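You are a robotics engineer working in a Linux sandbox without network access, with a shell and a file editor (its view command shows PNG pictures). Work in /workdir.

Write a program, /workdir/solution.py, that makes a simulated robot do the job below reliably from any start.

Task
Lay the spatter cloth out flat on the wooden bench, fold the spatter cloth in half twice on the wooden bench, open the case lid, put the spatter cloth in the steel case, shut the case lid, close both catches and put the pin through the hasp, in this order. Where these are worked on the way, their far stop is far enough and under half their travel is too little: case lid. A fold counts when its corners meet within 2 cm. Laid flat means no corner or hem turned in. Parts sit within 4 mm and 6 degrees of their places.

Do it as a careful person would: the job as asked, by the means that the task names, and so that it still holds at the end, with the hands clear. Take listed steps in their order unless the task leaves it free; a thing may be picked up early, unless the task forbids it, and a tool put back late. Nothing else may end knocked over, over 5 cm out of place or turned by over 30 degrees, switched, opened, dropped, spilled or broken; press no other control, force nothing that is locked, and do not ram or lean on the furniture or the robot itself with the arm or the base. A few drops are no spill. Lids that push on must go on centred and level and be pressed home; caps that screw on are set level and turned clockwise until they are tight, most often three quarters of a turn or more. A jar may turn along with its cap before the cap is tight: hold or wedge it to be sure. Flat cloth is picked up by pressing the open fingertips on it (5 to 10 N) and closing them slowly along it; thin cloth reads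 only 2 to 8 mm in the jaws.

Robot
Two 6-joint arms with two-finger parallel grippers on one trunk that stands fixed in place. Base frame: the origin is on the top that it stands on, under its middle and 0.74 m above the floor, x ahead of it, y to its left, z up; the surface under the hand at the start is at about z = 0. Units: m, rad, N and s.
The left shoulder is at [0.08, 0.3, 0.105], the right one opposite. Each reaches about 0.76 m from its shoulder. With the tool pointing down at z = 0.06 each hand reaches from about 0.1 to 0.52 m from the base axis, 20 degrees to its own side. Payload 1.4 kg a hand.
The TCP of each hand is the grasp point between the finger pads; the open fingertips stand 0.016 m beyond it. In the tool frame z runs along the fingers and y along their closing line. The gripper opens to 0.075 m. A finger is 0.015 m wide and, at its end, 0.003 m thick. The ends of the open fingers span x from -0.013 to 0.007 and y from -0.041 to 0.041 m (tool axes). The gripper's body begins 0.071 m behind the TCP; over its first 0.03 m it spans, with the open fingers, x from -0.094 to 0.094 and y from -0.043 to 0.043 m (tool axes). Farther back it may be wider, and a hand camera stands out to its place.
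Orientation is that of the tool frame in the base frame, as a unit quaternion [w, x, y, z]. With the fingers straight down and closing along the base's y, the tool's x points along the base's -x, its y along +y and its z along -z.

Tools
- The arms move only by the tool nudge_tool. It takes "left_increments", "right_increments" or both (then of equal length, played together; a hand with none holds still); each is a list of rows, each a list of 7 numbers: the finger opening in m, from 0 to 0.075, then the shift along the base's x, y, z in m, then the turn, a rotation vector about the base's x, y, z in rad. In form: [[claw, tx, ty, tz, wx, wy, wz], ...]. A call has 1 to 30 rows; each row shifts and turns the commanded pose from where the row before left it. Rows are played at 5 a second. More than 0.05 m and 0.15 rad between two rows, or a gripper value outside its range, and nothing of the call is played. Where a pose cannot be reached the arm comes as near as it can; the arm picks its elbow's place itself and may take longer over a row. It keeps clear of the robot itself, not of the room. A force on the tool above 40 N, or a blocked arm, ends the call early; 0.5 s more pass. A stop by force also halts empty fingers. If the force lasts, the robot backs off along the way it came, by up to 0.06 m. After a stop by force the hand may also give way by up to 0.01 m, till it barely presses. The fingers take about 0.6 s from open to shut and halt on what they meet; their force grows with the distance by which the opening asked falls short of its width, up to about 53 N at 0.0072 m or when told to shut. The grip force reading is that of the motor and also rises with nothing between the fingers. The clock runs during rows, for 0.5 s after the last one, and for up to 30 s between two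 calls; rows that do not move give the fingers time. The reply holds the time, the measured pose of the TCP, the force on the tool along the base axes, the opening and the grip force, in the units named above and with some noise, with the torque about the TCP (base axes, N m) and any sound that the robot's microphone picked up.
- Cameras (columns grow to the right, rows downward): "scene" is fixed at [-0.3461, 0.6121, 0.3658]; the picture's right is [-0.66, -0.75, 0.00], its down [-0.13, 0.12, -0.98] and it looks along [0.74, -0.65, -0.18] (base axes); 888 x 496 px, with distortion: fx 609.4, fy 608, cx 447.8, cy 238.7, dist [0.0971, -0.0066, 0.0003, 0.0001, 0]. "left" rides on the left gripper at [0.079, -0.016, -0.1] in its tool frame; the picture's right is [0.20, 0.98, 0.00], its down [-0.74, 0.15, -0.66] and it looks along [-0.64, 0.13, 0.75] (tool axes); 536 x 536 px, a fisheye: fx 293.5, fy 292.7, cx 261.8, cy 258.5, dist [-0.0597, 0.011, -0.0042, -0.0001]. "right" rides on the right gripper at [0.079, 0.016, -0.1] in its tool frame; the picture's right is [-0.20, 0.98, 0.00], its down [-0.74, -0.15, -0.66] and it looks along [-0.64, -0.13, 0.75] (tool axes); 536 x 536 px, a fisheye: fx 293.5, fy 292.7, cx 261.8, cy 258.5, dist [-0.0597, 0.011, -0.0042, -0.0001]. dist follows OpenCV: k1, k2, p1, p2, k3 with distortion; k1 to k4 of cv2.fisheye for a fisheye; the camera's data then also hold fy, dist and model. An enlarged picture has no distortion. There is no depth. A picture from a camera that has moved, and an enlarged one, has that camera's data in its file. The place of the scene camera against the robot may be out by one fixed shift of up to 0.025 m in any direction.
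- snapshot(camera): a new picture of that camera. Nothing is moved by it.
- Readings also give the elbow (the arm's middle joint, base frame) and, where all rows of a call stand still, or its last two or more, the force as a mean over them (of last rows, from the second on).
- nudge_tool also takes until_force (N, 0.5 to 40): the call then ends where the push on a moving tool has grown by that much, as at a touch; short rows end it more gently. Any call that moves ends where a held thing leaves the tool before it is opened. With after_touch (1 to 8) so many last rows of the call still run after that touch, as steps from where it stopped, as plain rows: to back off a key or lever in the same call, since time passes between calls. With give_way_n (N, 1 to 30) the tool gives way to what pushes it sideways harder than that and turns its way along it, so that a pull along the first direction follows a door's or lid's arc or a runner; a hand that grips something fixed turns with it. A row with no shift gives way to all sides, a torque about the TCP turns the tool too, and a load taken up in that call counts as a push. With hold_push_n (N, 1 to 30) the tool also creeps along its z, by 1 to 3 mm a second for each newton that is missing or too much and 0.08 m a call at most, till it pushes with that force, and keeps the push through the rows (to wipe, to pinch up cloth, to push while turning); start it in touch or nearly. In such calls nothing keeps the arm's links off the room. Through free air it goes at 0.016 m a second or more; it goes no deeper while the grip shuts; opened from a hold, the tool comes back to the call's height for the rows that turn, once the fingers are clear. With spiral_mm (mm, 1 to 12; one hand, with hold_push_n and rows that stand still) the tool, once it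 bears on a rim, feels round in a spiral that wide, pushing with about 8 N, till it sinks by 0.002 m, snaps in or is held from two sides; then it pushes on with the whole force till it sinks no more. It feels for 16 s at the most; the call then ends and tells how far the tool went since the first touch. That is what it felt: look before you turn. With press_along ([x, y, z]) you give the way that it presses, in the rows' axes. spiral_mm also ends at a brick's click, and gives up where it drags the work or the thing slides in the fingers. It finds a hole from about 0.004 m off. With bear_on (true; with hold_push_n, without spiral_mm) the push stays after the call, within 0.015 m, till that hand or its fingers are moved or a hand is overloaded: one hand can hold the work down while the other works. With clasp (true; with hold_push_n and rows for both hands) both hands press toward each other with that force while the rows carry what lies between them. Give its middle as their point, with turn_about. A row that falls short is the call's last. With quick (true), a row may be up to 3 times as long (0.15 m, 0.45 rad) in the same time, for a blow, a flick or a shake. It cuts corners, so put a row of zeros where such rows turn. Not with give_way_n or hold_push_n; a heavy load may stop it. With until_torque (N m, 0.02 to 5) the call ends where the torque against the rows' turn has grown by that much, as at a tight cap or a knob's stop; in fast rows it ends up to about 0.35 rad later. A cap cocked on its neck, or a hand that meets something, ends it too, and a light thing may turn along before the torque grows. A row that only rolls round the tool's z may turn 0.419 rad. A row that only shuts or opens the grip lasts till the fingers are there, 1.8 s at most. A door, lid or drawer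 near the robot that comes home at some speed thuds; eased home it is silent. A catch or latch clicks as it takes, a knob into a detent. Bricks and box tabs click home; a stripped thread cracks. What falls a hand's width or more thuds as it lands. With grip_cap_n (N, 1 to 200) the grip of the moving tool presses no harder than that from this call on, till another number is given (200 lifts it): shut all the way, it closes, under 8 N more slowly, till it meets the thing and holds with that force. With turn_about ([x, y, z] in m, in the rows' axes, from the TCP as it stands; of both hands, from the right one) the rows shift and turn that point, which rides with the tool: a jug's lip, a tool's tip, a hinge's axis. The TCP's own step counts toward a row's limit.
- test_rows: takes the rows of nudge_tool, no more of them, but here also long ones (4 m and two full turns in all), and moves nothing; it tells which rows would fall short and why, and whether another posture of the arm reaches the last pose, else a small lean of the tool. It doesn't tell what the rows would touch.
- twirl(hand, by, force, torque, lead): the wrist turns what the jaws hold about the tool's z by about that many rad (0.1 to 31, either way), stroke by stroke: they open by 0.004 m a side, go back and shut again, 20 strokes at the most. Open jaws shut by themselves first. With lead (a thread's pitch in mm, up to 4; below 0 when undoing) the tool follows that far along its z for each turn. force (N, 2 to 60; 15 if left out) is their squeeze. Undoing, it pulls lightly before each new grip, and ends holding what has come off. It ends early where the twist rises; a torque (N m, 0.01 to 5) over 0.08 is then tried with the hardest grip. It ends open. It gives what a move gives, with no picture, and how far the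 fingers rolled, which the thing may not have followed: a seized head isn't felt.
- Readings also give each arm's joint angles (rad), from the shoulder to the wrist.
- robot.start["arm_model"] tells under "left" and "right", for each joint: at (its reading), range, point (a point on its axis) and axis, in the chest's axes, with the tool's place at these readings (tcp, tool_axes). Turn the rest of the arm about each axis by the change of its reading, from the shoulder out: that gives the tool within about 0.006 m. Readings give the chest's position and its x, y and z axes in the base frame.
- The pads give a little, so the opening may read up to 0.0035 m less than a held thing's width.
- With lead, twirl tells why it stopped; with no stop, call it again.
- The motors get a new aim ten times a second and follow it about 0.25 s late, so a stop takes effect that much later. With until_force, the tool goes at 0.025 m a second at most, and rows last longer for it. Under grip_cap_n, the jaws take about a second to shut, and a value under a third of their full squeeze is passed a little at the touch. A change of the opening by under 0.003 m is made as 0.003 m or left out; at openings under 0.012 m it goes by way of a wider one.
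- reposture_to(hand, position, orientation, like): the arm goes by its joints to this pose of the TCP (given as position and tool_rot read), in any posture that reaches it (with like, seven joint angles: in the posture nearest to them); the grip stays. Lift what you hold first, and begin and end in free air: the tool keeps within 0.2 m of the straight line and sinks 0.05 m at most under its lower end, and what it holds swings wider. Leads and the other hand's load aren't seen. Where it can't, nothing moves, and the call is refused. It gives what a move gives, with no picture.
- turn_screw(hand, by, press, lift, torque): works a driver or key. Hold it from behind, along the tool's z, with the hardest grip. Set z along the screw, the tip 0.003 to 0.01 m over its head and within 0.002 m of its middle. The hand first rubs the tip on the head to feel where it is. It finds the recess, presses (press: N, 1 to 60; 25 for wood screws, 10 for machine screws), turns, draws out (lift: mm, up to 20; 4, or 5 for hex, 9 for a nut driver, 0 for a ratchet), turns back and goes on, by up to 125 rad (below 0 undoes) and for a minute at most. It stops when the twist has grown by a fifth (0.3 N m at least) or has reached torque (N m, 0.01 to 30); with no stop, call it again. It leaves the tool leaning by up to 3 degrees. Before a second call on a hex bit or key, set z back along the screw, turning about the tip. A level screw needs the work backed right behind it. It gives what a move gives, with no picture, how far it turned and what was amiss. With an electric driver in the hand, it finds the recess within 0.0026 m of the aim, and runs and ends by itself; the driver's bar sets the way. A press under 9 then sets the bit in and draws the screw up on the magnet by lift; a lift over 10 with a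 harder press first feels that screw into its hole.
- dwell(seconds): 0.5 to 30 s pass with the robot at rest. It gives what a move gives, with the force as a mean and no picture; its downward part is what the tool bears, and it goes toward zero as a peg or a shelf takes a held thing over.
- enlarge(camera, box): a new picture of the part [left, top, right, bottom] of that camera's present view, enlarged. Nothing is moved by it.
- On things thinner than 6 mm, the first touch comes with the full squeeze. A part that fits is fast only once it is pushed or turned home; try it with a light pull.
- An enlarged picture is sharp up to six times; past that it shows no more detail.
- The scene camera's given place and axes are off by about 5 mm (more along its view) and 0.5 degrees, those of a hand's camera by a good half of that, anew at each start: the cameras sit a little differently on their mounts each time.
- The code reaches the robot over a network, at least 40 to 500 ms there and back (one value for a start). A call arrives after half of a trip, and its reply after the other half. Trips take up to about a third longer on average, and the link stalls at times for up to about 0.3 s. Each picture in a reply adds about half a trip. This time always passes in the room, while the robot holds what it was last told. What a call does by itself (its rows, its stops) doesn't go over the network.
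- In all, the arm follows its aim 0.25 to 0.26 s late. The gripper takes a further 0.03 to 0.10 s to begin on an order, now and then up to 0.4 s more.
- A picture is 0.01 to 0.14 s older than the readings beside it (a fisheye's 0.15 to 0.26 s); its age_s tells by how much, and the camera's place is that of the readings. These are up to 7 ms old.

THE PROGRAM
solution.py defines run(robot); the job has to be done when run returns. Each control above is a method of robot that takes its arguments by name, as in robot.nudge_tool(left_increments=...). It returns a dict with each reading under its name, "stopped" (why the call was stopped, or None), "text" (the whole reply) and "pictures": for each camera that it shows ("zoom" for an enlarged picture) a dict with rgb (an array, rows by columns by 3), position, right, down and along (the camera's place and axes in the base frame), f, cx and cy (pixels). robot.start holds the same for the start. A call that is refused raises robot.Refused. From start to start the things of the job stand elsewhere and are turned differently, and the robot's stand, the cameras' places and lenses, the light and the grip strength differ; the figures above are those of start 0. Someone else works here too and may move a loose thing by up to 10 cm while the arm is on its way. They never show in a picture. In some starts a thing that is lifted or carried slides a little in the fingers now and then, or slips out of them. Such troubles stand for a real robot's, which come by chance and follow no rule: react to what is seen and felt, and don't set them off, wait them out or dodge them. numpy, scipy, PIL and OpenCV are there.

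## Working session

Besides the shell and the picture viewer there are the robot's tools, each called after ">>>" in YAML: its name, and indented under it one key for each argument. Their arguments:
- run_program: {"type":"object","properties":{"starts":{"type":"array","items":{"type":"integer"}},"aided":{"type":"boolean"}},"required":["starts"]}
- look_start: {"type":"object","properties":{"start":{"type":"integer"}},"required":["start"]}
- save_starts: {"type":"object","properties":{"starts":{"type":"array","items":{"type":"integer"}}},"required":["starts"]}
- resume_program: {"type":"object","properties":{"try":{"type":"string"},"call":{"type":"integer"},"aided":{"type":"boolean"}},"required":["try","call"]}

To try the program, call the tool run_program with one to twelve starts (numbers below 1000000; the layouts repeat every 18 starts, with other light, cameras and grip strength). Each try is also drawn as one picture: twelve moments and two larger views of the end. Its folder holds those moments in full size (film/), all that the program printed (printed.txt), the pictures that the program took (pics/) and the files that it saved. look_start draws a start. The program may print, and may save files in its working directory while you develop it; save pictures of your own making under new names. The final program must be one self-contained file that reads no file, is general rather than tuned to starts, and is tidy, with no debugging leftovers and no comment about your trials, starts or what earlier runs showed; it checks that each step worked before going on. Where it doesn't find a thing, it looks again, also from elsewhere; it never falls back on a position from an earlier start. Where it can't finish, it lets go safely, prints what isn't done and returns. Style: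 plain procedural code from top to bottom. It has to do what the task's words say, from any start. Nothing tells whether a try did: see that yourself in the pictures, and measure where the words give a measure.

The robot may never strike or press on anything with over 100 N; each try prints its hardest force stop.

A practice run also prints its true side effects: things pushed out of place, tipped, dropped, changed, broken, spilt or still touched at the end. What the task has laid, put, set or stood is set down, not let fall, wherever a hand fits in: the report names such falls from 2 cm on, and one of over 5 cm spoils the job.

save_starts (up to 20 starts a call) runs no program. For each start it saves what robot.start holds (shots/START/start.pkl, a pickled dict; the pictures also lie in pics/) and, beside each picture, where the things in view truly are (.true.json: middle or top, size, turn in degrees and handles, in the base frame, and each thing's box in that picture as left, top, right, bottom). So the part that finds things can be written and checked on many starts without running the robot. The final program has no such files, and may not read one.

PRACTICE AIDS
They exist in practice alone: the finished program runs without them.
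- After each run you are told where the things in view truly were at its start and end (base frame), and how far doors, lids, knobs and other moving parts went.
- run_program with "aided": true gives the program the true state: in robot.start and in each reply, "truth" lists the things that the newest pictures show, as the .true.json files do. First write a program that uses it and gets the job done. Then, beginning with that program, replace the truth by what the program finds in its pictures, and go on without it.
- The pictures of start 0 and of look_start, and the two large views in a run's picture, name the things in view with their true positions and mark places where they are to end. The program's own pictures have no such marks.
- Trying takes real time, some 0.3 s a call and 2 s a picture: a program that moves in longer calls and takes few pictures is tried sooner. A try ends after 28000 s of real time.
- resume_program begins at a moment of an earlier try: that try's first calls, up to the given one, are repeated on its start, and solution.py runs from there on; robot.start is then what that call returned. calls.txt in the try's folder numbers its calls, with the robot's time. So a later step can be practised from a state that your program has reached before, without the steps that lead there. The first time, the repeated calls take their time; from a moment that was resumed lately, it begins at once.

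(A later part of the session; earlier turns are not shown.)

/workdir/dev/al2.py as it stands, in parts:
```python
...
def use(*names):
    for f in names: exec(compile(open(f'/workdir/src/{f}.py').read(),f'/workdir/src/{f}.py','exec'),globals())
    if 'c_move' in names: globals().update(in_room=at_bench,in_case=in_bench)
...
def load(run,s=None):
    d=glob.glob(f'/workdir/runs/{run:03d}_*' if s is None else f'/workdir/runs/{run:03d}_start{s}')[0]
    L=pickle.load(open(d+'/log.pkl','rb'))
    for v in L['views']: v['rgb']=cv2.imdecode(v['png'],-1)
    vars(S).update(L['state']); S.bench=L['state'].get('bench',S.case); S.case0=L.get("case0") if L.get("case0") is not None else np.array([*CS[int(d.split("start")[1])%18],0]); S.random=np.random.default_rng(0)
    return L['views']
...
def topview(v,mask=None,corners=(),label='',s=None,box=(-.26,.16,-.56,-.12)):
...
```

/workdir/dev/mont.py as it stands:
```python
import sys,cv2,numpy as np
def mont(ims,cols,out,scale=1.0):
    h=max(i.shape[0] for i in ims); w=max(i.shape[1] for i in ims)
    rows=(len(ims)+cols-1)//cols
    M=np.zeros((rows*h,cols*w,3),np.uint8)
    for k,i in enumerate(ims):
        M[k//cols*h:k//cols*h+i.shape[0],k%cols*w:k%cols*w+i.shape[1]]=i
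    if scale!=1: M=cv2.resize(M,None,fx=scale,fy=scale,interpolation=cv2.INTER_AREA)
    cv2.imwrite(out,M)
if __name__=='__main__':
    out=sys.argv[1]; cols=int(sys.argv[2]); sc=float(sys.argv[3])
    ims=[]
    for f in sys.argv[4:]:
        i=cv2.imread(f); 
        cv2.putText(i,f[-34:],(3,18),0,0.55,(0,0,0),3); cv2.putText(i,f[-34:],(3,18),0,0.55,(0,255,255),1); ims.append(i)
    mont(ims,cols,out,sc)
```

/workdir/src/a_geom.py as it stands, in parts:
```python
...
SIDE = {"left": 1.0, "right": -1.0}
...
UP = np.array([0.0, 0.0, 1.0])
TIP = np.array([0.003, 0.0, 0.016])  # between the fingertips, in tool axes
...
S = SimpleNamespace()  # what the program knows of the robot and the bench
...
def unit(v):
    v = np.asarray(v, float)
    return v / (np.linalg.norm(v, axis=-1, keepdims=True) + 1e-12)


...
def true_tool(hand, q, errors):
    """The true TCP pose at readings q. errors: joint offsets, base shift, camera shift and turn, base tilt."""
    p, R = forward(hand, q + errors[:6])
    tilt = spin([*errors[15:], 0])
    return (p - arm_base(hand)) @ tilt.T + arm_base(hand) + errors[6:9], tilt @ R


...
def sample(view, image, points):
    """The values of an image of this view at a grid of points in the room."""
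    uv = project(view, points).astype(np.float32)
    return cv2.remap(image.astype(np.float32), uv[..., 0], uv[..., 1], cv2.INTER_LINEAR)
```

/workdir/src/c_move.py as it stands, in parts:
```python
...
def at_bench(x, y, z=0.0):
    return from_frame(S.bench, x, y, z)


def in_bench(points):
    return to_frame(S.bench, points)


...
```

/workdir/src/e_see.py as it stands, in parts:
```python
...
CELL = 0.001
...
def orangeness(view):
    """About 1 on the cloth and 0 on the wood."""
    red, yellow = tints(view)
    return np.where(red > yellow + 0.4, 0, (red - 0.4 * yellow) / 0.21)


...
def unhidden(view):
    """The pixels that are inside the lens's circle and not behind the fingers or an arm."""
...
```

```bash
cd /workdir; cat > /tmp/h1.py <<'E'
exec(open('/workdir/dev/al2.py').read()); use('b_calib','c_move','d_hold','e_see','f_flat')
def hems(view, tip, way, inward, offsets, at):
    steps, reaches = np.arange(0.03, 0.21, CELL), []
    orange, clear = orangeness(view), unhidden(view)
    for sign in (-1, 1):
        grid = tip * [1, 1, 0] + CELL * UP + sign * steps[:, None] * way + offsets[:, None, None] * inward
        seen, cloth = sample(view, clear, grid) > 0.99, sample(view, orange, grid) > 0.5
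        hem = (cloth & seen)[:, :-6] & np.all([(seen & ~cloth)[:, k:k - 6] for k in range(1, 6)], 0)
        found = hem.any(1)
        ends = steps[np.argmax(hem[found] * np.arange(hem.shape[1]), 1)] + CELL / 2
        r=theilslopes(ends, offsets[found] - at, method="joint") if found.sum() > 5 else [np.nan]*2
        reaches.append((r[1],r[0],offsets[found].min() if found.any() else 0,offsets[found].max() if found.any() else 0))
    return np.array(reaches)
for s in map(int,sys.argv[1:]):
    V=load(44,s); print('==',s); on=False
    for v in V:
        t=v.get('tag','')
        if t=='gathered': on=True
        if on and (t in('gathered','over','closed','tent') or t.startswith('pull') and t!='pulled'):
            tip,R=true_tool('right',v['q'],S.errors['right']); tip=tip+0.016*R[:,2]
            c=at_bench(*(np.array(v['truth']['spatter cloth']['own_corners'])-S.case0).T)
            if t=='gathered':
                o=np.argsort(-in_bench(c)[:,1]); way=unit((c[o[2:]].mean(0)-c[o[:2]].mean(0))*[1,1,0]); across=np.cross(UP,way)
            far=t=='gathered' or t.startswith('pull')
            h=hems(v,tip,way,across,np.arange(0.0,0.14,0.005) if far else np.arange(-.06,.061,.005),0.135 if far else 0.06)
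            d=np.sort((c-tip)@way)*1000
            print(f'{t:9s} seen',(h[:,0]*1000).round(),'sum %.0f diff %.0f'%(h[:,0].sum()*1000,(h[1,0]-h[0,0])*1000),'slope',h[:,1].round(2),'range',(h[:,2:]*1000).round().ravel(),'true',d.round(),'sum %.0f diff %.0f'%(d[2:].mean()-d[:2].mean(),d.sum()/2),'across',(((c-tip)@across)*1000).mean().round())
        if t=='tent': on=False
E
python3 /tmp/h1.py 6 10 108 4 116 115 7 110
```

```text
== 6
gathered  seen [151. 157.] sum 308 diff 6 slope [0.13 0.14] range [  0. 135.   0. 120.] true [-149. -146.  143.  152.] sum 295 diff -0 across 127.0
pull15    seen [146. 147.] sum 293 diff 1 slope [0.1  0.04] range [  0. 135.   0. 115.] true [-145. -142.  139.  146.] sum 286 diff -0 across 136.0
pull30    seen [139. 141.] sum 280 diff 1 slope [ 0.05 -0.02] range [  0. 140.   0. 120.] true [-139. -136.  133.  140.] sum 274 diff -2 across 143.0
pull45    seen [134. 137.] sum 271 diff 4 slope [ 0.   -0.06] range [  0. 140.   0. 125.] true [-134. -131.  130.  138.] sum 267 diff 2 across 147.0
over      seen [138. 135.] sum 272 diff -3 slope [0. 0.] range [-55.  60. -60.  60.] true [-140. -136.  125.  133.] sum 267 diff -9 across 70.0
closed    seen [129. 133.] sum 262 diff 5 slope [ 0.   -0.03] range [-40.  60. -60.  60.] true [-130. -125.  126.  132.] sum 257 diff 1 across 71.0
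tent      seen [100. 102.] sum 201 diff 2 slope [ 0.   -0.08] range [-60.  60. -60.  60.] true [-99. -89.  93.  99.] sum 190 diff 2 across 72.0
== 10
gathered  seen [149. 151.] sum 300 diff 2 slope [0.11 0.12] range [  0. 135.   0. 120.] true [-149. -148.  137.  142.] sum 288 diff -9 across 127.0
pull15    seen [142. 142.] sum 283 diff 0 slope [0.05 0.05] range [  0. 140.   0. 120.] true [-142. -140.  131.  136.] sum 274 diff -8 across 135.0
pull30    seen [134. 135.] sum 269 diff 1 slope [-0.01 -0.02] range [  0. 140.   0. 120.] true [-135. -134.  124.  129.] sum 261 diff -8 across 144.0
pull45    seen [132. 131.] sum 263 diff -1 slope [-0.02 -0.05] range [  0. 140.   0. 120.] true [-134. -132.  119.  124.] sum 254 diff -12 across 147.0
pull60    seen [128. 129.] sum 257 diff 1 slope [-0.05 -0.08] range [  0. 140.   0. 125.] true [-129. -127.  116.  121.] sum 246 diff -9 across 151.0
over      seen [127. 129.] sum 256 diff 2 slope [-0.05 -0.07] range [-60.  60. -60.  60.] true [-129. -127.  117.  121.] sum 247 diff -8 across 84.0
closed    seen [117. 117.] sum 233 diff 0 slope [ 0.   -0.04] range [-60.  60. -60.  60.] true [-119. -118.  105.  110.] sum 226 diff -12 across 80.0
tent      seen [80. 81.] sum 160 diff 1 slope [0. 0.] range [-60.  60. -60.  60.] true [-82. -81.  72.  77.] sum 156 diff -6 across 80.0
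== 108
gathered  seen [147. 150.] sum 297 diff 3 slope [0.07 0.04] range [  0. 130.   0. 125.] true [-149. -149.  139.  142.] sum 290 diff -9 across 125.0
pull15    seen [141. 148.] sum 288 diff 7 slope [0. 0.] range [  0. 140.   0. 120.] true [-142. -142.  134.  137.] sum 277 diff -7 across 134.0
pull30    seen [134. 143.] sum 277 diff 10 slope [-0.06 -0.03] range [  0. 140.   0. 120.] true [-136. -135.  130.  133.] sum 267 diff -4 across 141.0
pull45    seen [131. 142.] sum 273 diff 11 slope [-0.07 -0.05] range [  0. 140.   0. 120.] true [-133. -133.  128.  130.] sum 262 diff -4 across 143.0
over      seen [130. 143.] sum 273 diff 13 slope [-0.07 -0.03] range [-60.  60. -60.  60.] true [-131. -131.  129.  131.] sum 262 diff -1 across 81.0
closed    seen [118. 123.] sum 241 diff 6 slope [-0.03 -0.03] range [-55.  60. -60.  60.] true [-121. -121.  111.  112.] sum 232 diff -10 across 75.0
tent      seen [82. 89.] sum 170 diff 7 slope [-0.05  0.  ] range [-60.  60. -60.  60.] true [-85. -85.  77.  80.] sum 163 diff -7 across 76.0
== 4
gathered  seen [153. 150.] sum 303 diff -3 slope [0.14 0.13] range [  0. 130.   0. 125.] true [-151. -150.  140.  140.] sum 291 diff -11 across 122.0
pull15    seen [145. 141.] sum 287 diff -4 slope [0.08 0.07] range [  0. 135.   0. 120.] true [-144. -144.  133.  134.] sum 278 diff -11 across 133.0
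pull30    seen [136. 133.] sum 268 diff -3 slope [ 0.   -0.03] range [  0. 140.   0. 120.] true [-137. -137.  124.  125.] sum 262 diff -12 across 144.0
over      seen [131. 136.] sum 267 diff 5 slope [ 0.   -0.03] range [-60.  60. -60.  60.] true [-134. -134.  127.  128.] sum 262 diff -7 across 69.0
closed    seen [130. 129.] sum 259 diff -1 slope [ 0.02 -0.02] range [-50.  60. -60.  60.] true [-135. -118.  110.  122.] sum 242 diff -10 across 67.0
tent      seen [102. 102.] sum 203 diff 0 slope [ 0.   -0.05] range [-60.  60. -60.  60.] true [-105.  -86.   82.   95.] sum 184 diff -6 across 70.0
== 116
gathered  seen [141. 152.] sum 292 diff 11 slope [0.06 0.09] range [  0. 135.   0. 125.] true [-143. -141.  138.  145.] sum 284 diff 0 across 124.0
pull15    seen [134. 144.] sum 278 diff 11 slope [0.   0.03] range [  0. 140.   0. 120.] true [-134. -132.  136.  143.] sum 273 diff 6 across 134.0
pull30    seen [127. 137.] sum 264 diff 10 slope [-0.09 -0.03] range [  0. 140.   0. 120.] true [-126. -124.  130.  137.] sum 258 diff 8 across 143.0
pull45    seen [122. 135.] sum 257 diff 14 slope [-0.13 -0.05] range [  0. 140.   0. 120.] true [-120. -118.  128.  136.] sum 251 diff 12 across 146.0
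pull60    seen [121. 132.] sum 253 diff 11 slope [-0.13 -0.07] range [  0. 140.   0. 120.] true [-120. -118.  124.  131.] sum 246 diff 9 across 148.0
over      seen [122. 133.] sum 255 diff 11 slope [-0.13 -0.04] range [-60.  60. -60.  60.] true [-122. -119.  122.  130.] sum 247 diff 5 across 75.0
closed    seen [112. 118.] sum 230 diff 6 slope [-0.12 -0.03] range [-50.  60. -60.  60.] true [-111. -109.  109.  116.] sum 222 diff 2 across 71.0
tent      seen [77. 86.] sum 163 diff 8 slope [-0.13  0.  ] range [-60.  60. -60.  60.] true [-78. -77.  77.  83.] sum 157 diff 3 across 70.0
== 115
gathered  seen [149. 149.] sum 298 diff -1 slope [0.11 0.09] range [  0. 130.   0. 125.] true [-146. -144.  140.  142.] sum 286 diff -4 across 123.0
pull15    seen [142. 143.] sum 285 diff 1 slope [0.06 0.03] range [  0. 135.   0. 125.] true [-141. -139.  136.  138.] sum 277 diff -3 across 131.0
pull30    seen [132. 140.] sum 272 diff 8 slope [-0.03 -0.01] range [  0. 130.   0. 130.] true [-133. -131.  131.  133.] sum 264 diff -1 across 140.0
pull45    seen [128. 143.] sum 270 diff 15 slope [-0.06  0.  ] range [  0. 115.   0. 130.] true [-128. -127.  133.  135.] sum 262 diff 7 across 141.0
over      seen [128. 140.] sum 268 diff 12 slope [-0.06  0.03] range [-60.  60. -60.  60.] true [-127. -126.  134.  136.] sum 262 diff 8 across 75.0
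closed    seen [131. 139.] sum 270 diff 8 slope [-0.06  0.02] range [-40.  60. -60.  60.] true [-129. -127.  133.  135.] sum 262 diff 7 across 77.0
tent      seen [100. 102.] sum 202 diff 1 slope [-0.01  0.  ] range [-60.  60. -60.  60.] true [-100.  -98.   98.  100.] sum 198 diff -0 across 74.0
== 7
gathered  seen [148. 155.] sum 303 diff 6 slope [0.1 0.1] range [  0. 135.   0. 130.] true [-148. -144.  143.  146.] sum 291 diff -2 across 126.0
pull15    seen [141. 149.] sum 290 diff 9 slope [0.03 0.04] range [  0. 140.   0. 130.] true [-143. -139.  135.  139.] sum 278 diff -4 across 135.0
pull30    seen [134. 147.] sum 280 diff 13 slope [-0.02  0.  ] range [  0. 140.   0. 125.] true [-136. -133.  132.  135.] sum 268 diff -1 across 143.0
pull45    seen [128. 148.] sum 276 diff 19 slope [-0.06  0.  ] range [ 10. 125.   0. 120.] true [-131. -127.  131.  134.] sum 261 diff 3 across 146.0
pull60    seen [127. 148.] sum 274 diff 21 slope [-0.07  0.  ] range [ 20. 115.   0. 115.] true [-127. -124.  131.  134.] sum 258 diff 6 across 148.0
over      seen [128. 139.] sum 267 diff 12 slope [-0.07  0.01] range [-55.  60. -60.  60.] true [-128. -125.  130.  133.] sum 258 diff 5 across 71.0
closed    seen [113. 118.] sum 231 diff 5 slope [-0.1  -0.06] range [-45.  60. -60.  60.] true [-113. -109.  107.  108.] sum 218 diff -4 across 75.0
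tent      seen [80. 83.] sum 163 diff 3 slope [-0.14 -0.1 ] range [-60.  60. -60.  60.] true [-78. -75.  74.  76.] sum 151 diff -1 across 81.0
== 110
gathered  seen [141. 155.] sum 296 diff 14 slope [0.02 0.12] range [  0. 130.   0. 120.] true [-144. -142.  140.  144.] sum 285 diff -1 across 118.0
pull15    seen [136. 146.] sum 282 diff 11 slope [-0.03  0.02] range [  0. 140.   0. 120.] true [-135. -133.  135.  139.] sum 271 diff 3 across 129.0
pull30    seen [130. 137.] sum 267 diff 7 slope [-0.09 -0.05] range [  0. 140.   0. 115.] true [-129. -127.  130.  134.] sum 260 diff 4 across 137.0
pull45    seen [123. 134.] sum 257 diff 11 slope [-0.14 -0.08] range [  0. 140.   0. 115.] true [-122. -121.  127.  130.] sum 250 diff 6 across 142.0
over      seen [123. 135.] sum 257 diff 12 slope [-0.16 -0.02] range [-60.  60. -60.  60.] true [-124. -123.  125.  128.] sum 250 diff 3 across 68.0
closed    seen [113. 122.] sum 234 diff 9 slope [-0.14  0.  ] range [-45.  60. -60.  60.] true [-113. -112.  111.  114.] sum 225 diff -0 across 66.0
tent      seen [77. 80.] sum 157 diff 4 slope [-0.11 -0.03] range [-60.  60. -60.  60.] true [-78. -76.  72.  76.] sum 151 diff -2 across 67.0
```

```bash
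cd /workdir; cat dev/f2.py; sed -n 1,40p dev/f1.py; grep -n "def tip_pose" -A6 src/c_move.py; grep -n "def sample" -A8 src/a_geom.py
```

```text
import sys,re
exec(open('/workdir/dev/al2.py').read()); use('b_calib','c_move','d_hold','e_see')
ims=[]
for run in map(int,sys.argv[1:]):
  for d in sorted(glob.glob(f'/workdir/runs/{run:03d}_*')):
    s=int(d.split('start')[1]); V=load(run,s); L=open(d+'/log.txt').read().split('\n')
    wid={int(re.search(r'view (\d+)',L[k-1])[1]):float(l.split()[-1]) for k,l in enumerate(L) if '] pinched' in l}
    for i,v in enumerate(V):
        if v['where'][-1]=='hems_about' and v['where'][-3] in('ridge','raise_strip_middle') and i+2<len(V):
            cs=lambda v:at_bench(*(np.array(v['truth']['spatter cloth']['own_corners'])-S.case0).T)
            u=V[i+1]; p,R=true_tool('right',u['q'],u['errors']); t=p+R@TIP; C=cs(u); o=np.argsort(-in_bench(C)[:,1]); a,b=C[o[:2]].mean(0),C[o[2:]].mean(0); w=unit((a-b)*[1,1,0]); n=np.cross(w,UP)
            C2=cs(V[i+2]); g=303-1000*size(C2[o[:2]].mean(0)-C2[o[2:]].mean(0))
            print(run,s,f'from O {1000*(a-t)@n:.0f} off {1000*((a+b)/2-t)@w:.0f} z {1000*t[2]:.1f} cam {R[:,0]@n:.0f} ln {R[:,2]@n:.2f} w {1000*wid[i+2]:.1f} gather {g:.0f} dx {1000*(C2.mean(0)-C.mean(0))@n:.0f}')
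            if (run,s) in((44,0),(44,10),(44,116)): ims+=[cv2.resize(bgr(V[i+j],f'{s}')[40:400,88:448],(400,400)) for j in range(3)]
mont(ims,3,'/workdir/dev/a.png',1.0)
import sys,re
exec(open('/workdir/dev/al2.py').read()); use('b_calib','c_move','d_hold','e_see')
for run in map(int,sys.argv[1:]):
  for d in sorted(glob.glob(f'/workdir/runs/{run:03d}_*')):
    s=int(d.split('start')[1]); V=load(run,s); L=open(d+'/log.txt').read().split('\n')
    seen=[re.search(r'hems (\w+) \[(.*?)\]',l).groups() for l in L if '] hems' in l]; H=[i for i,v in enumerate(V) if v['where'][-1]=='hems_about']
    seen={i:np.array([float(x) for x in a[1].split(',')]) for i,a in zip(H,seen)}
    wid={int(re.search(r'view (\d+)',L[k-1])[1]):float(l.split()[-1]) for k,l in enumerate(L) if '] pinched' in l}
    for i in H:
        if V[i]['where'][-3]=='raise_middle' and V[i]['hand']=='left' and i+7<len(V) and V[i+6]['where'][-2]=='halves_match':
            out=f'{run}/{s:<3d}'
            for k,h in enumerate(SIDE):
                def rel(v):
                    p,R=true_tool(h,v['q'],v['errors']); t=p+R@TIP; C=at_bench(*(np.array(v['truth']['spatter cloth']['own_corners'])-S.case0).T)
                    C=C[np.argsort(-SIDE[h]*in_bench(C)[:,1])[:2]]; C=C[np.argsort(C[:,0])]; w=unit((C[1]-C[0])*[1,1,0]); n=SIDE[h]*np.cross(w,UP)
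                    return 1000*((t-C[0])@w),1000*((C[1]-t)@w),1000*((t-C[0])@n),1000*t[2],np.degrees(np.arcsin(R[:,1]@n)),np.degrees(np.arcsin(R[2,1]*np.sign(R[:,1]@w))),R[:,2]@n,R[:,0]@n
                hv,pr,pi,te=(rel(V[i+2*j+k]) for j in range(4)); sv=seen[i+k]
                bias=(sv[0]-sv[1])/2-(hv[0]-hv[1])/2
                out+=f' | {h[0]} off {(pr[0]-pr[1])/2:4.1f} cam {(pr[0]-pr[1])/2+bias:4.1f} len {pr[0]+pr[1]:.0f} in {pr[2]:2.0f} z {pr[3]:4.1f} yaw {pr[4]:3.0f} tl {pr[5]:2.0f} ln {pr[6]:4.1f} x{pr[7]:2.0f} w {1000*wid[i+4+k]:.1f} miss {te[1]-te[0]:3.0f} sum {te[0]+te[1]:.0f}'
            print(out)
106:def tip_pose(hand):
107-    p, R = true_tool(hand, joints(hand), S.errors[hand])
108-    return p + R @ TIP, R
109-
110-
111-def joints_at(hand, tip, R):
112-    return readings_for(hand, tip - R @ TIP, R)
168:def sample(view, image, points):
169-    """The values of an image of this view at a grid of points in the room."""
170-    uv = project(view, points).astype(np.float32)
171-    return cv2.remap(image.astype(np.float32), uv[..., 0], uv[..., 1], cv2.INTER_LINEAR)
```

```bash
cd /workdir; cat > /tmp/h2.py <<'E'
exec(open('/workdir/dev/al2.py').read()); use('b_calib','c_move','d_hold','e_see','f_flat')
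import re
def trace(view, origin, outward, steps, offsets, at=0):
    grid = origin * [1, 1, 0] + CELL * UP + steps[:, None] * outward + offsets[:, None, None] * np.cross(UP, outward)
    seen, cloth = sample(view, unhidden(view), grid) > 0.99, sample(view, orangeness(view), grid) > 0.5
    hem = (cloth & seen)[:, :-6] & np.all([(seen & ~cloth)[:, k:k - 6] for k in range(1, 6)], 0)
    found = hem.any(1)
    ends = steps[np.argmax(hem[found] * np.arange(hem.shape[1]), 1)] + CELL / 2
    return (theilslopes(ends, offsets[found] - at, method="joint")[1] if found.sum() > 5 else np.nan), found.sum()
cs=lambda v:at_bench(*(np.array(v['truth']['spatter cloth']['own_corners'])-S.case0).T)
def tp(v): p,R=true_tool(v['hand'],v['q'],v['errors']); return p+R@TIP,R
for run in (43,44):
  for d in sorted(glob.glob(f'/workdir/runs/{run:03d}_*')):
    s=int(d.split('start')[1]); V=load(run,s)
    for i,v in enumerate(V):
        if v['where'][-1]!='hems_about' or v['where'][-2]!='on_middle' or i+3>len(V): continue
        h=v['hand']; t,R=tp(v); C=cs(v); way=v['way']
        if v['where'][-3]=='raise_middle':
            if h=='left' and V[i+1]['hand']!='right': continue
            inward=SIDE[h]*np.cross(way,UP); inward*=np.sign((C.mean(0)-t)@inward); u=V[i+2]
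            true=np.sort((t-C)@inward)[2:].mean()
        else:
            inward=np.cross(UP,way); u=V[i+1]; true=.1535-((C-t)@inward).mean()
        if u['hand']!=h: continue
        r,n=trace(v,t,-inward,np.arange(-.03,.06,CELL),np.arange(-.08,.081,.005)); t2,R2=tp(u)
        r2,n2=trace(u,t2,-inward,np.arange(-.03,.06,CELL),np.arange(-.08,.081,.005))
        print(run,s,v['where'][-3][:12],h,'cam %+.0f lean %+.2f'%(R[:,0]@inward,R[:,2]@inward),'hover seen %.0f (%d) true %.0f'%(1000*r,n,1000*true),'pressed seen %.0f (%d) from hover %.0f true %.0f'%(1000*r2,n2,1000*(r+(t2-t)@inward),1000*(true+(t2-t)@inward)))
E
python3 /tmp/h2.py > /tmp/h2.txt; grep -v raise_middle /tmp/h2.txt; grep raise_middle /tmp/h2.txt | grep '^44' | grep right | head -20;  grep raise_middle /tmp/h2.txt | grep '^44' | grep left | head -12
```

```text
43 108 raise_strip_ right cam -1 lean +0.00 hover seen 6 (33) true 13 pressed seen 13 (33) from hover 8 true 15
43 109 raise_strip_ right cam -1 lean -0.00 hover seen 3 (33) true 7 pressed seen 6 (29) from hover 6 true 10
43 115 raise_strip_ right cam -1 lean +0.01 hover seen 13 (33) true 16 pressed seen 15 (33) from hover 10 true 14
43 116 raise_strip_ right cam -1 lean +0.03 hover seen 17 (33) true 25 pressed seen 18 (33) from hover 13 true 22
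43 120 raise_strip_ right cam -1 lean +0.01 hover seen 18 (33) true 17 pressed seen 16 (33) from hover 13 true 13
43 121 raise_strip_ right cam -1 lean +0.00 hover seen 6 (33) true 5 pressed seen 11 (33) from hover 10 true 9
43 16 raise_strip_ right cam -1 lean +0.02 hover seen 23 (33) true 32 pressed seen 21 (33) from hover 16 true 25
43 4 raise_strip_ right cam -1 lean +0.01 hover seen 8 (33) true 14 pressed seen 15 (33) from hover 7 true 13
43 6 raise_strip_ right cam -1 lean +0.03 hover seen 13 (33) true 16 pressed seen 15 (33) from hover 7 true 10
43 7 raise_strip_ right cam -1 lean -0.00 hover seen 8 (33) true 18 pressed seen 16 (33) from hover 9 true 19
44 0 ridge right cam -1 lean +0.01 hover seen 7 (33) true 5 pressed seen 11 (33) from hover 10 true 8
44 10 ridge right cam -1 lean +0.03 hover seen 14 (33) true 20 pressed seen 12 (33) from hover 5 true 11
44 108 ridge right cam -1 lean +0.00 hover seen 9 (33) true 12 pressed seen 11 (33) from hover 10 true 13
44 110 ridge right cam -1 lean +0.00 hover seen 9 (33) true 22 pressed seen 18 (33) from hover 7 true 20
44 115 ridge right cam -1 lean +0.02 hover seen 16 (33) true 20 pressed seen 17 (33) from hover 10 true 15
44 116 ridge right cam -1 lean -0.00 hover seen 7 (33) true 16 pressed seen 14 (33) from hover 6 true 16
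44 4 ridge right cam -1 lean -0.00 hover seen 9 (33) true 13 pressed seen 15 (33) from hover 8 true 13
44 6 ridge right cam -1 lean +0.02 hover seen 14 (33) true 11 pressed seen 13 (33) from hover 10 true 7
44 7 ridge right cam -1 lean +0.01 hover seen 6 (33) true 9 pressed seen 12 (33) from hover 9 true 13
44 0 raise_middle right cam -1 lean -0.04 hover seen 26 (33) true 20 pressed seen 22 (33) from hover 23 true 17
44 0 raise_middle right cam -1 lean -0.05 hover seen 19 (33) true 14 pressed seen 20 (33) from hover 20 true 15
44 0 raise_middle right cam -1 lean -0.07 hover seen 19 (33) true 14 pressed seen 20 (33) from hover 21 true 16
44 10 raise_middle right cam -1 lean -0.05 hover seen 23 (33) true 15 pressed seen 24 (33) from hover 22 true 14
44 108 raise_middle right cam -1 lean -0.04 hover seen 18 (33) true 10 pressed seen 18 (33) from hover 19 true 11
44 109 raise_middle right cam -1 lean -0.06 hover seen 16 (33) true 7 pressed seen 16 (33) from hover 17 true 8
44 109 raise_middle right cam -1 lean -0.03 hover seen 24 (33) true 13 pressed seen 22 (33) from hover 22 true 11
44 109 raise_middle right cam -1 lean -0.05 hover seen 17 (33) true 7 pressed seen 18 (33) from hover 19 true 8
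44 110 raise_middle right cam -1 lean -0.05 hover seen 18 (33) true 14 pressed seen 21 (33) from hover 20 true 17
44 111 raise_middle right cam -1 lean -0.05 hover seen 22 (33) true 16 pressed seen 21 (33) from hover 21 true 16
44 115 raise_middle right cam -1 lean -0.05 hover seen 21 (33) true 17 pressed seen 23 (33) from hover 22 true 18
44 115 raise_middle right cam -1 lean -0.05 hover seen 22 (33) true 17 pressed seen 21 (33) from hover 22 true 17
44 115 raise_middle right cam -1 lean -0.04 hover seen 25 (33) true 20 pressed seen 24 (33) from hover 23 true 18
44 116 raise_middle right cam -1 lean +0.05 hover seen 23 (33) true 17 pressed seen 25 (33) from hover 23 true 17
44 4 raise_middle right cam -1 lean -0.07 hover seen 17 (33) true 9 pressed seen 20 (33) from hover 21 true 13
44 4 raise_middle right cam -1 lean -0.04 hover seen 23 (33) true 15 pressed seen 21 (33) from hover 22 true 13
44 6 raise_middle right cam -1 lean -0.04 hover seen 22 (33) true 18 pressed seen 22 (33) from hover 22 true 19
44 6 raise_middle right cam -1 lean -0.05 hover seen 23 (33) true 17 pressed seen 25 (33) from hover 24 true 19
44 7 raise_middle right cam -1 lean -0.04 hover seen 19 (33) true 14 pressed seen 19 (33) from hover 19 true 15
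44 7 raise_middle right cam -1 lean -0.06 hover seen 21 (33) true 15 pressed seen 21 (33) from hover 21 true 15
44 0 raise_middle left cam -1 lean +0.21 hover seen 25 (33) true 20 pressed seen 26 (33) from hover 26 true 21
44 0 raise_middle left cam -1 lean +0.16 hover seen 22 (33) true 19 pressed seen 26 (33) from hover 26 true 22
44 0 raise_middle left cam -1 lean +0.16 hover seen 23 (33) true 19 pressed seen 25 (31) from hover 25 true 21
44 10 raise_middle left cam -1 lean +0.25 hover seen 24 (33) true 20 pressed seen 26 (33) from hover 27 true 23
44 108 raise_middle left cam -1 lean +0.16 hover seen 19 (33) true 18 pressed seen 21 (30) from hover 22 true 21
44 109 raise_middle left cam -1 lean +0.16 hover seen 25 (33) true 24 pressed seen 25 (33) from hover 26 true 25
44 109 raise_middle left cam -1 lean +0.14 hover seen 14 (33) true 11 pressed seen 21 (33) from hover 20 true 17
44 109 raise_middle left cam -1 lean +0.15 hover seen 22 (33) true 19 pressed seen 25 (33) from hover 26 true 23
44 110 raise_middle left cam -1 lean +0.15 hover seen 18 (33) true 14 pressed seen 22 (32) from hover 22 true 18
44 111 raise_middle left cam -1 lean +0.29 hover seen 10 (33) true 15 pressed seen 15 (24) from hover 13 true 18
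44 115 raise_middle left cam -1 lean +0.35 hover seen 24 (33) true 19 pressed seen 29 (33) from hover 27 true 22
44 115 raise_middle left cam -1 lean +0.34 hover seen 26 (33) true 22 pressed seen 27 (33) from hover 27 true 24
```

```bash
cd /workdir; sed -e "s/        r,n=trace(v,t,-inward.*/        if v['where'][-3]=='raise_middle': continue\n        far,nn=trace(v,t,inward,np.arange(.09,.2,CELL),np.arange(-.14,.141,.005)); t2,R2=tp(u); print(run,s,'far seen %.0f (%d) true %.0f  pressed true %.0f'%(1000*far,nn,1000*(.1535-true),1000*(.1535-true-(t2-t)@inward)));continue/" /tmp/h2.py > /tmp/h3.py; python3 /tmp/h3.py; python3 dev/f2.py 43 44
```

```text
43 108 far seen 150 (24) true 140  pressed true 138
43 109 far seen 153 (25) true 147  pressed true 143
43 115 far seen 140 (25) true 137  pressed true 140
43 116 far seen 130 (24) true 128  pressed true 131
43 120 far seen 133 (24) true 136  pressed true 141
43 121 far seen 151 (26) true 149  pressed true 145
43 16 far seen 127 (24) true 122  pressed true 129
43 4 far seen 140 (24) true 139  pressed true 141
43 6 far seen 138 (24) true 138  pressed true 143
43 7 far seen 142 (25) true 136  pressed true 134
44 0 far seen 150 (25) true 148  pressed true 145
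44 10 far seen 140 (25) true 134  pressed true 142
44 108 far seen 150 (25) true 141  pressed true 140
44 110 far seen 142 (25) true 131  pressed true 134
44 115 far seen 136 (24) true 133  pressed true 138
44 116 far seen 144 (25) true 137  pressed true 137
44 4 far seen 141 (25) true 140  pressed true 141
44 6 far seen 142 (25) true 143  pressed true 146
44 7 far seen 149 (26) true 144  pressed true 141
43 108 from O 138 off 7 z 3.3 cam -1 ln 0.00 w 2.3 gather 12 dx -20
43 109 from O 143 off 4 z 2.7 cam -1 ln -0.00 w 2.6 gather 11 dx -18
43 115 from O 140 off 3 z -0.8 cam -1 ln 0.02 w 3.2 gather 13 dx -16
43 116 from O 131 off 2 z 0.7 cam -1 ln 0.02 w 4.4 gather 16 dx -15
43 120 from O 141 off 7 z -2.3 cam -1 ln 0.00 w 2.5 gather 6 dx -19
43 121 from O 145 off 0 z 1.9 cam -1 ln -0.00 w 4.7 gather 11 dx -18
43 16 from O 128 off 2 z 2.9 cam -1 ln 0.01 w 2.5 gather 10 dx -21
43 4 from O 141 off 4 z -0.2 cam -1 ln 0.01 w 3.4 gather 19 dx -15
43 6 from O 143 off 8 z -1.3 cam -1 ln 0.01 w 3.5 gather 17 dx -15
43 7 from O 134 off 7 z 1.0 cam -1 ln -0.00 w 2.7 gather 14 dx -19
44 0 from O 145 off 2 z 1.2 cam -1 ln 0.01 w 2.6 gather 2 dx -28
44 10 from O 142 off 5 z -0.6 cam -1 ln 0.02 w 3.5 gather 15 dx -16
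44 108 from O 140 off 9 z 2.8 cam -1 ln 0.00 w 3.5 gather 13 dx -16
44 110 from O 133 off 2 z 1.4 cam -1 ln -0.00 w 4.4 gather 18 dx -16
44 115 from O 138 off 5 z -0.8 cam -1 ln 0.02 w 3.5 gather 17 dx -18
44 116 from O 137 off 3 z 0.8 cam -1 ln -0.00 w 5.5 gather 19 dx -15
44 4 from O 141 off 6 z -1.1 cam -1 ln -0.00 w 3.4 gather 12 dx -19
44 6 from O 146 off 7 z -1.7 cam -1 ln 0.01 w 1.7 gather 8 dx -20
44 7 from O 141 off 3 z 0.7 cam -1 ln 0.02 w 4.7 gather 12 dx -17
```

```bash
cd /workdir; cat runs/04*/log.txt runs/03*/log.txt | grep -E " w [0-9.e-]+ [0-9.e-]+ [a-zA-Z]" | sed -E 's/.* w [0-9.e-]+ [0-9.e-]+ //' | sed -E 's/[0-9.]+/N/g' | cut -c1-130 | sort | uniq -c | sort -rn | head -20; sed -n 75,104p src/c_move.py; sed -n 112,130p src/c_move.py; cat src/h_case.py
```

```text
     69 stopped in row N (right hand): the held thing left the tool; the commanded pose is now the measured one stopped in row N (right ha
     34 stopped in row N (left hand): the held thing left the tool; the commanded pose is now the measured one stopped in row N (left hand
      6 stopped in row N (right hand): the arm was blocked (arm near the robot's body); the commanded pose is now the measured one stops s
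      5 stopped in row N (right hand): the force on the tool passed its limit at N N (the readings are from after the stop); the commanded
      2 stopped in row N (left hand): the force on the tool passed its limit at N N (the readings are from after the stop); the commanded 
      1 stopped in row N (right hand): the held thing left the tool; the commanded pose is now the measured one stops so far: N, the harde
      1 stopped in row N (right hand): the arm was blocked (forearm on the other arm); the commanded pose is now the measured one the righ
    boxes = [([-0.14, -0.087], [-0.106, -0.063, 0.056]), ([-0.088, -0.14], [0.088, -0.106, 0.06])]
    boxes += [([x - 0.018, -0.168], [x + 0.018, -0.106, 0.042]) for x in (-0.07, 0.07)]
    if not S.lid_open:
        return boxes + [([-0.112, -0.115], [0.112, 0.12, 0.056]), ([-0.052, -0.072], [0.052, -0.058, 0.088])]
    boxes += [([x - 0.003, -0.115], [x + 0.003, 0.115, 0.05]) for x in (-0.109, 0.109)]
    boxes += [([-0.112, y], [0.112, 0.19, z]) for y, z in ((0.106, 0.09), (0.115, 0.16), (0.13, 0.29))]
    return boxes + [([-0.112, -0.115], [0.112, -0.106, 0.05])]


def clearance(hand, q, grip=OPEN, floor=0.0, case=True, other=True):
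    """The arm's least distance from the room. The bench counts as `floor` high, and not for the fingers at 0."""
    centres, radii = body(hand, q, grip)
    local, radii = in_bench(centres[..., :-4, :]), radii[:-4]
    bench = local[..., 2] - floor
    if floor == 0:
        bench[..., :8] = 1
    boxes = [([-1, -2], [TRAY_X, TRAY_Y, 0.012]), ([-1, -2], [TRAY_X, TRAY_Y - 0.02, 0.045]), ([-1, FIXTURE_Y], [1, 2, 0.075])]
    gaps = [bench, 0.866 * (LEAFLET_X - local[..., 0]) + 0.5 * local[..., 2]]
    gaps += [box_distance(local, [*low, -1], high) for low, high in boxes]
    if case:
        local = to_frame(S.case, centres[..., :-4, :])
        gaps += [box_distance(local, [*low, -1], high) for low, high in case_boxes()]
    return np.nan_to_num(np.minimum((np.min(gaps, 0) - radii).min(-1), own_clearance(hand, q, grip, other)), nan=-1.0)


# ---------------------------------------------------------------- moving

def joints(hand):
    return read_joints(S.reply, hand)

    return readings_for(hand, tip - R @ TIP, R)


def width(hand):
    return S.reply[hand + "_grip_width"]


def angle_between(A, B):
    return np.arccos(np.clip(((A * B).sum((-1, -2)) - 1) / 2, -1, 1))


def hand_axes(yaw, lean=0.0):
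    """Fingers down and closing across the heading `yaw`, their tips leaning forward along it."""
    return turn(2, yaw) @ turn(1, -np.asarray(lean)) @ DOWN


def play(rows, **options):
    """Send rows to the hands. Returns why they were stopped, if they were."""
    for first in range(0, max(map(len, rows.values())), 30):


# ---------------------------------------------------------------- the lid and the catches

HINGE, HANDLE = np.array([0, 0.115, 0.05]), np.array([0, -0.065, 0.081])  # in the case's frame, when shut
LID_STOP = np.radians(102)
CATCH_PIVOT, CATCH_TAB = np.array([0, -0.118, 0.015]), np.array([0, -0.135, 0.0625])
CATCH_OPEN, CATCH_X = np.radians(50), (-0.07, 0.07)


def swung(points, pivot, angle):
    """Where points of the case lie in the room when turned by angles about an axis along the hinge."""
    return at_case(*np.moveaxis((turn(0, angle) @ (points - pivot)[..., None])[..., 0] + pivot, -1, 0))


def best_path(hand, options, grip, **room):
    """Of several (cost, fingertip places, tool axes), the one that leaves the arm the most room."""
    costs = []
    for cost, tips, R in options:
        q = joints_at(hand, np.r_[tips, tips - 0.045 * R[:, :, 2]], np.r_[R, R])
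        costs.append(cost + np.nan_to_num(strain(hand, q, grip, **room) + 0.03 * (q[:, 4:] ** 2).sum(1), nan=1e6).max())
    note("best_path", hand, min(costs), options[np.argmin(costs)][2][0][:, 2], options[np.argmin(costs)][2][0][:, 0])  # dev
    if min(costs) > 6:
        raise Failed("a place is out of reach")
    return options[np.argmin(costs)][1:]


def swing_lid(first, last):
    """Take the lid's handle with the left hand and swing it from one angle to another. True if the hand kept it."""
    angles, options = np.linspace(first, last, 30), []
    for x, lean, share in itertools.product((0, 0.02), np.arange(-0.4, 1.01, 0.1), (0.7, 0.6, 0.5)):
        R = turn(2, S.case[2]) @ turn(0, -share * angles) @ hand_axes(0, lean)
        options.append((5 * x + lean ** 2 + (0.7 - share) ** 2, swung(HANDLE + [x, 0, 0], HINGE, -angles) + 0.011 * R[:, :, 2], R))
    tips, R = best_path("left", options, 0.012, case=False)
    travel("left", joints_at("left", tips[0] - 0.045 * R[0, :, 2], R[0]), grip=0.032)
    look("left")  # dev
    go("left", tips[0] - 0.018 * R[0, :, 2], R[0], step=0.02)
    settle({"left": tips[0] - 0.018 * R[0, :, 2]}, 0.002)
    shift(["left"], 0.018 * R[0, :, 2], 0.01)
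    settle({"left": tips[0]}, 0.003)
    fingers(["left"], [0] * 6, grip_cap_n=15)
    look("left")  # dev
    path = joints_at("left", tips, R)
    kept = 0.004 < width("left") < 0.02 and not follow({"left": path[:26]}, 0.015) and not follow({"left": path[25:]}, 0.005)
    kept = kept and 0.004 < width("left") < 0.02
    note("lid", kept, tip_pose("left")[0] - tips[-1], D.truth["case lid"]["now"])  # dev
    scene()  # dev
    fingers(["left"], [0.02, 0.03, 0.03], grip_cap_n=200)
    shift(["left"], -0.045 * R[-1, :, 2], 0.02)
    return kept


def open_lid():
    for _ in range(3):
        if not locate_case("right"):
            break
        park("right")
        swing_lid(0, LID_STOP + 0.02)
        if lid_is_up():
            S.lid_open = True
            return
    raise Failed("the lid is not open")


def lid_is_up():
    """True if the green of the lid stands high behind the hinge."""
    S.lid_open, was_open = True, S.lid_open
    park("left")
    x, y = np.meshgrid(np.linspace(-0.08, 0.08, 5), np.linspace(-0.1, -0.03, 4))
    spots = swung(np.stack([x, y, 0 * x + 0.05], -1), HINGE, -LID_STOP)
    view = look_over("right", spots, distance=0.45, from_side=True)
    S.lid_open = was_open
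    green = sample(view, greenness(view["rgb"]), spots)
    note("lid up?", np.mean(green > 0.1), D.truth["case lid"]["now"])  # dev
    return np.mean(green > 0.1) > 0.6


def shut_lid():
    for _ in range(3):
        park("right")
        swing_lid(LID_STOP, -0.03)
        if not lid_is_up():
            S.lid_open = False
            if locate_case("right"):
                return
            break
    raise Failed("the lid is not shut")


def clicked():
    return "click" in S.reply["text"]


def push_catch(x):
    """Lift a catch's tab along its arc on the slanting side of the right hand's shut fingers. True if it clicks home."""
    angles, options, inward = np.linspace(CATCH_OPEN + 0.2, 0.1, 20), [], level(S.case[2] + np.pi / 2)
    tabs = swung(CATCH_TAB + [x, 0, 0], CATCH_PIVOT, angles)
    for slant, roll, bearing in itertools.product((0.7, 0.8, 0.9), np.arange(4) * np.pi / 2, (-0.2, 0, 0.2)):
        R = turn(2, heading(inward) + bearing) @ turn(1, -slant) @ turn(2, roll) @ DOWN
        face = unit(np.cross(R[:, 2], -level(S.case[2])))
        thick = np.interp(face @ R[:, 0], [-1, 0, 1], [0.016, 0.006, 0.008])
        options.append(((slant - 0.8) ** 2 + bearing ** 2, tabs + 0.011 * R[:, 2] - thick * face, np.array([R] * len(tabs))))
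    tips, R = best_path("right", options, 0, case=False)
    ready = tips[0] - 0.04 * inward + 0.015 * UP
    travel("right", joints_at("right", ready + 0.04 * UP, R[0]), grip=0, floor=0.02)
    go("right", ready, R[0], step=0.02)
    go("right", tips[0], R[0], step=0.015)
    settle({"right": tips[0]}, 0.002)
    stopped = follow({"right": joints_at("right", tips, R)}, 0.006)
    for _ in range(8):
        if clicked() or stopped or -(S.reply["right_force"] @ inward) > 15:
            break
        stopped = shift(["right"], 0.004 * inward)
    home = clicked()
    shift(["right"], -0.05 * R[0, :, 2] - 0.02 * inward)
    scene(); note("catch", home, [(k, t["now"]) for k, t in D.truth.items() if "catch" in k])  # dev
    return home or clicked()


def close_catches():
    for x in CATCH_X:
        if not (push_catch(x) or locate_case("right") and push_catch(x)):
            raise Failed("a catch did not click")
```

```bash
cd /workdir; grep -H "held thing left" runs/04[0-4]*/log.txt | sed -E 's/^runs\/([^\/]*)\/log.txt:\[[0-9]+ t=([0-9]+) w=[0-9]+\] +([^ ]+) (.) .* w ([0-9.e-]+) ([0-9.e-]+) stopped in row ([0-9]+) \((\w+).*/\1 t\2 \3 \4 w\5 row\7 \8/' | cut -c1-150 | tail -40
```

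```text
042_start6 t321 fold_first/fold_first/raise_middle/pinch l w0.0081 row12 right
042_start6 t321 fold_first/fold_first/raise_middle/pinch r w0.0075 row12 right
042_start6 t583 fold_first/fold_first/raise_middle/pinch l w0.0035 row13 left
042_start6 t583 fold_first/fold_first/raise_middle/pinch r w0.0032 row13 left
043_start0 t468 fold_twice/unfold/shake_out/pinch r w0.007 row8 right
043_start10 t348 fold_twice/fold_first/raise_middle/pinch l w0.0064 row10 right
043_start10 t348 fold_twice/fold_first/raise_middle/pinch r w0.0069 row10 right
043_start10 t526 fold_twice/unfold/shake_out/pinch r w0.0071 row8 right
043_start10 t806 lay_flat/take_near_corners/take_corners/pinch l w0.0087 row10 left
043_start10 t806 lay_flat/take_near_corners/take_corners/pinch r w0.009 row10 left
043_start115 t326 fold_twice/fold_second/raise_strip_middle/pinch r w0.0182 row12 right
043_start115 t778 take_corners/pinch/ease/shift l w0.0021 row1 right
043_start115 t778 take_corners/pinch/ease/shift r w0 row1 right
043_start116 t477 fold_twice/unfold/shake_out/pinch r w0.0178 row5 right
043_start116 t828 lay_flat/take_near_corners/take_corners/pinch l w0.0086 row10 right
043_start116 t828 lay_flat/take_near_corners/take_corners/pinch r w0.0071 row10 right
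043_start120 t201 lay_flat/take_near_corners/take_corners/pinch l w0.0076 row10 left
043_start120 t201 lay_flat/take_near_corners/take_corners/pinch r w0.0078 row10 left
043_start121 t325 lay_flat/take_near_corners/take_corners/pinch l w0.009 row10 left
043_start121 t325 lay_flat/take_near_corners/take_corners/pinch r w0.0076 row10 left
043_start16 t282 take_corners/pinch/ease/shift l w0.0029 row1 right
043_start16 t282 take_corners/pinch/ease/shift r w0.001 row1 right
043_start16 t568 lay_flat/take_near_corners/take_corners/pinch l w0.0148 row8 left
043_start16 t568 lay_flat/take_near_corners/take_corners/pinch r w0.016 row8 left
043_start6 t219 fold_twice/fold_first/raise_middle/pinch l w0.0032 row11 right
043_start6 t219 fold_twice/fold_first/raise_middle/pinch r w0.0026 row11 right
043_start7 t216 fold_twice/fold_first/raise_middle/pinch l w0.0043 row11 right
043_start7 t216 fold_twice/fold_first/raise_middle/pinch r w0.0047 row11 right
044_start109 t351 lay_flat/take_near_corners/take_corners/pinch l w0.004 row11 right
044_start109 t351 lay_flat/take_near_corners/take_corners/pinch r w0.0046 row11 right
044_start109 t437 fold_first/raise_middle/pinch l w0.004 row11 right
044_start109 t437 fold_first/raise_middle/pinch r w0.0033 row11 right
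044_start110 t396 ridge/pinch r w0.0191 row12 right
044_start112 t607 lay_flat/take_near_corners/take_corners/pinch l w0.0032 row11 left
044_start112 t607 lay_flat/take_near_corners/take_corners/pinch r w0.0042 row11 left
044_start6 t424 ridge/pinch r w0.0186 row12 right
044_start7 t228 fold_first/raise_middle/pinch l w0.0101 row9 left
044_start7 t228 fold_first/raise_middle/pinch r w0.0105 row9 left
044_start7 t357 fold_first/raise_middle/pinch l w0.0074 row10 left
044_start7 t357 fold_first/raise_middle/pinch r w0.009 row10 left
```

```bash
cd /workdir; grep -h "held thing left" runs/0[34]*/log.txt | grep -v "/pinch" | cut -c1-140 | head; python3 - <<'E'
import re,glob,numpy as np
n=0;bad=[];sums=[]
for f in glob.glob('/workdir/runs/04[234]_*/log.txt'):
    for l in open(f):
        m=re.search(r'\] hems (\w+) \[(.*?)\] true \S+ (\S+)',l)
        if m and float(m[3])>.03:
            a=np.array([float(x) for x in m[2].split(',')]); n+=1; sums.append(a.sum())
            if not abs(a.sum()-303)<18 or abs(a[1]-a[0])>30: bad.append((f[14:26],m[1],a.round()))
print(n,np.nanpercentile(sums,[2,10,50,90,98]),bad)
E
grep -h "folded?" runs/04[23]*/log.txt | cut -d']' -f2- | head -40 | tr '\n' ';'
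```

```text
[159 t=299 w=577]     fold_second/raise_strip_middle/close_on/fingers r 11 tip [-0.0969,-0.3308,0.0054] F [-2.2,0.1,-0.5] M [-0.01,0.0,0.06]
[38 t=340 w=587]     quick_close r 15 tip [-0.1061,-0.3346,0.0021] F [2.3,0.6,1.5] M [0.01,0.04,-0.02] w 0.0078 1.1 stopped in row 10 (right
[241 t=386 w=909]     fold_twice/fold_second/raise_strip_middle/close_on r 13 tip [0.0253,-0.3324,0.0042] F [-1.2,-0.9,0.5] M [0.04,0.01,0.0
126 [292.51665 298.1278  306.2658  314.125   318.1667 ] []
 folded? [0.323,0.154] 0.9503; folded? [0.173,0.1598] 0.8945; folded? [0.173,0.1598] 0.8945; folded? [0.3125,0.1567] 0.9702; folded? [0.3185,0.1526] 0.9358; folded? [0.1647,0.1645] 0.9094; folded? [0.1647,0.1645] 0.9094; folded? [0.314,0.152] 0.9367; folded? [0.2299,0.1542] 0.9015; folded? [0.2299,0.1542] 0.9015; folded? [0.3106,0.1561] 0.9708; folded? [0.3121,0.1579] 0.9497; folded? [0.3191,0.1547] 0.9473; folded? [0.314,0.155] 0.972; folded? [0.167,0.169] 0.8071; folded? [0.3152,0.1544] 0.968; folded? [0.1612,0.1568] 0.9363; folded? [0.31,0.155] 0.9652; folded? [0.3128,0.1522] 0.9447; folded? [0.1623,0.1651] 0.8498; folded? [0.3189,0.1527] 0.942; folded? [0.3147,0.1572] 0.9633; folded? [0.165,0.1543] 0.9058; folded? [0.3151,0.1478] 0.9495; folded? [0.318,0.151] 0.9465; folded? [0.1615,0.1631] 0.9112; folded? [0.3139,0.152] 0.9409; folded? [0.1635,0.1595] 0.9424; folded? [0.3172,0.154] 0.9478; folded? [0.1803,0.153] 0.8543;
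```

```bash
cd /workdir; python3 - <<'E'
import re,glob,numpy as np
for f in sorted(glob.glob('/workdir/runs/04[123]_*/log.txt')):
    last=None;prev=None
    for l in open(f):
        m=re.search(r'STATE (fold\d) \S+ (\S+) (\[\[.*\]\])',l)
        if m: c=np.array(eval(m[3]))*1000; d=np.sort(np.linalg.norm(c[:,None]-c,axis=2),1); last=(m[1],m[2],d[:,1].max().round() if m[1]=='fold1' else d.max().round())
        if 'folded?' in l and last and l.split(']',1)[1]!=prev: print(f[14:26],last,l.split('folded?')[1].strip()); prev=l.split(']',1)[1]
E
```

```text
042_start109 ('fold1', '0.019', np.float64(32.0)) [0.323,0.154] 0.9503
042_start109 ('fold2', '0.027', np.float64(45.0)) [0.173,0.1598] 0.8945
042_start115 ('fold1', '0.009', np.float64(8.0)) [0.3125,0.1567] 0.9702
042_start116 ('fold1', '0.027', np.float64(31.0)) [0.3185,0.1526] 0.9358
042_start116 ('fold2', '0.034', np.float64(53.0)) [0.1647,0.1645] 0.9094
042_start16/ ('fold1', '0.026', np.float64(9.0)) [0.314,0.152] 0.9367
042_start16/ ('fold1', '0.03', np.float64(22.0)) [0.2299,0.1542] 0.9015
042_start6/l ('fold1', '0.013', np.float64(8.0)) [0.3106,0.1561] 0.9708
043_start0/l ('fold1', '0.022', np.float64(59.0)) [0.3121,0.1579] 0.9497
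043_start10/ ('fold1', '0.022', np.float64(47.0)) [0.3191,0.1547] 0.9473
043_start108 ('fold1', '0.013', np.float64(6.0)) [0.314,0.155] 0.972
043_start108 ('fold2', '0.034', np.float64(43.0)) [0.167,0.169] 0.8071
043_start109 ('fold1', '0.013', np.float64(6.0)) [0.3152,0.1544] 0.968
043_start109 ('fold2', '0.027', np.float64(24.0)) [0.1612,0.1568] 0.9363
043_start115 ('fold1', '0.012', np.float64(7.0)) [0.31,0.155] 0.9652
043_start116 ('fold1', '0.018', np.float64(8.0)) [0.3128,0.1522] 0.9447
043_start116 ('fold2', '0.036', np.float64(50.0)) [0.1623,0.1651] 0.8498
043_start120 ('fold1', '0.017', np.float64(14.0)) [0.3189,0.1527] 0.942
043_start121 ('fold1', '0.015', np.float64(5.0)) [0.3147,0.1572] 0.9633
043_start121 ('fold2', '0.032', np.float64(44.0)) [0.165,0.1543] 0.9058
043_start16/ ('fold1', '0.017', np.float64(7.0)) [0.3151,0.1478] 0.9495
043_start4/l ('fold1', '0.016', np.float64(5.0)) [0.318,0.151] 0.9465
043_start4/l ('fold2', '0.029', np.float64(33.0)) [0.1615,0.1631] 0.9112
043_start6/l ('fold1', '0.025', np.float64(12.0)) [0.3139,0.152] 0.9409
043_start6/l ('fold2', '0.024', np.float64(26.0)) [0.1635,0.1595] 0.9424
043_start7/l ('fold1', '0.017', np.float64(9.0)) [0.3172,0.154] 0.9478
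043_start7/l ('fold2', '0.047', np.float64(52.0)) [0.1803,0.153] 0.8543
```

```bash
cd /workdir; cat > /tmp/v1.py <<'E'
exec(open('/workdir/dev/al2.py').read()); use('b_calib','c_move','d_hold','e_see','f_flat')
ims=[]
for run,s in ((43,0),(43,10),(42,109),(42,116),(43,108),(43,120),(43,6),(44,116)):
    V=load(run,s); i=[k for k,v in enumerate(V) if v.get('tag')=='fold1'][0]
    for v in V[i-1:i+1]:
        im=topview(v,s=s,label=f'{run}/{s}',box=(-.22,.12,-.53,-.13)); c=np.array(v['truth']['spatter cloth']['own_corners'])-S.case0
        x=c[:,0].max(); r=int((.12-x)*1000); ims.append(cv2.resize(im[max(r-20,0):max(r-20,0)+200],(480,240)))
mont(ims,4,'/workdir/dev/a.png',1.0)
E
python3 /tmp/v1.py
```

```text
(no output)
```

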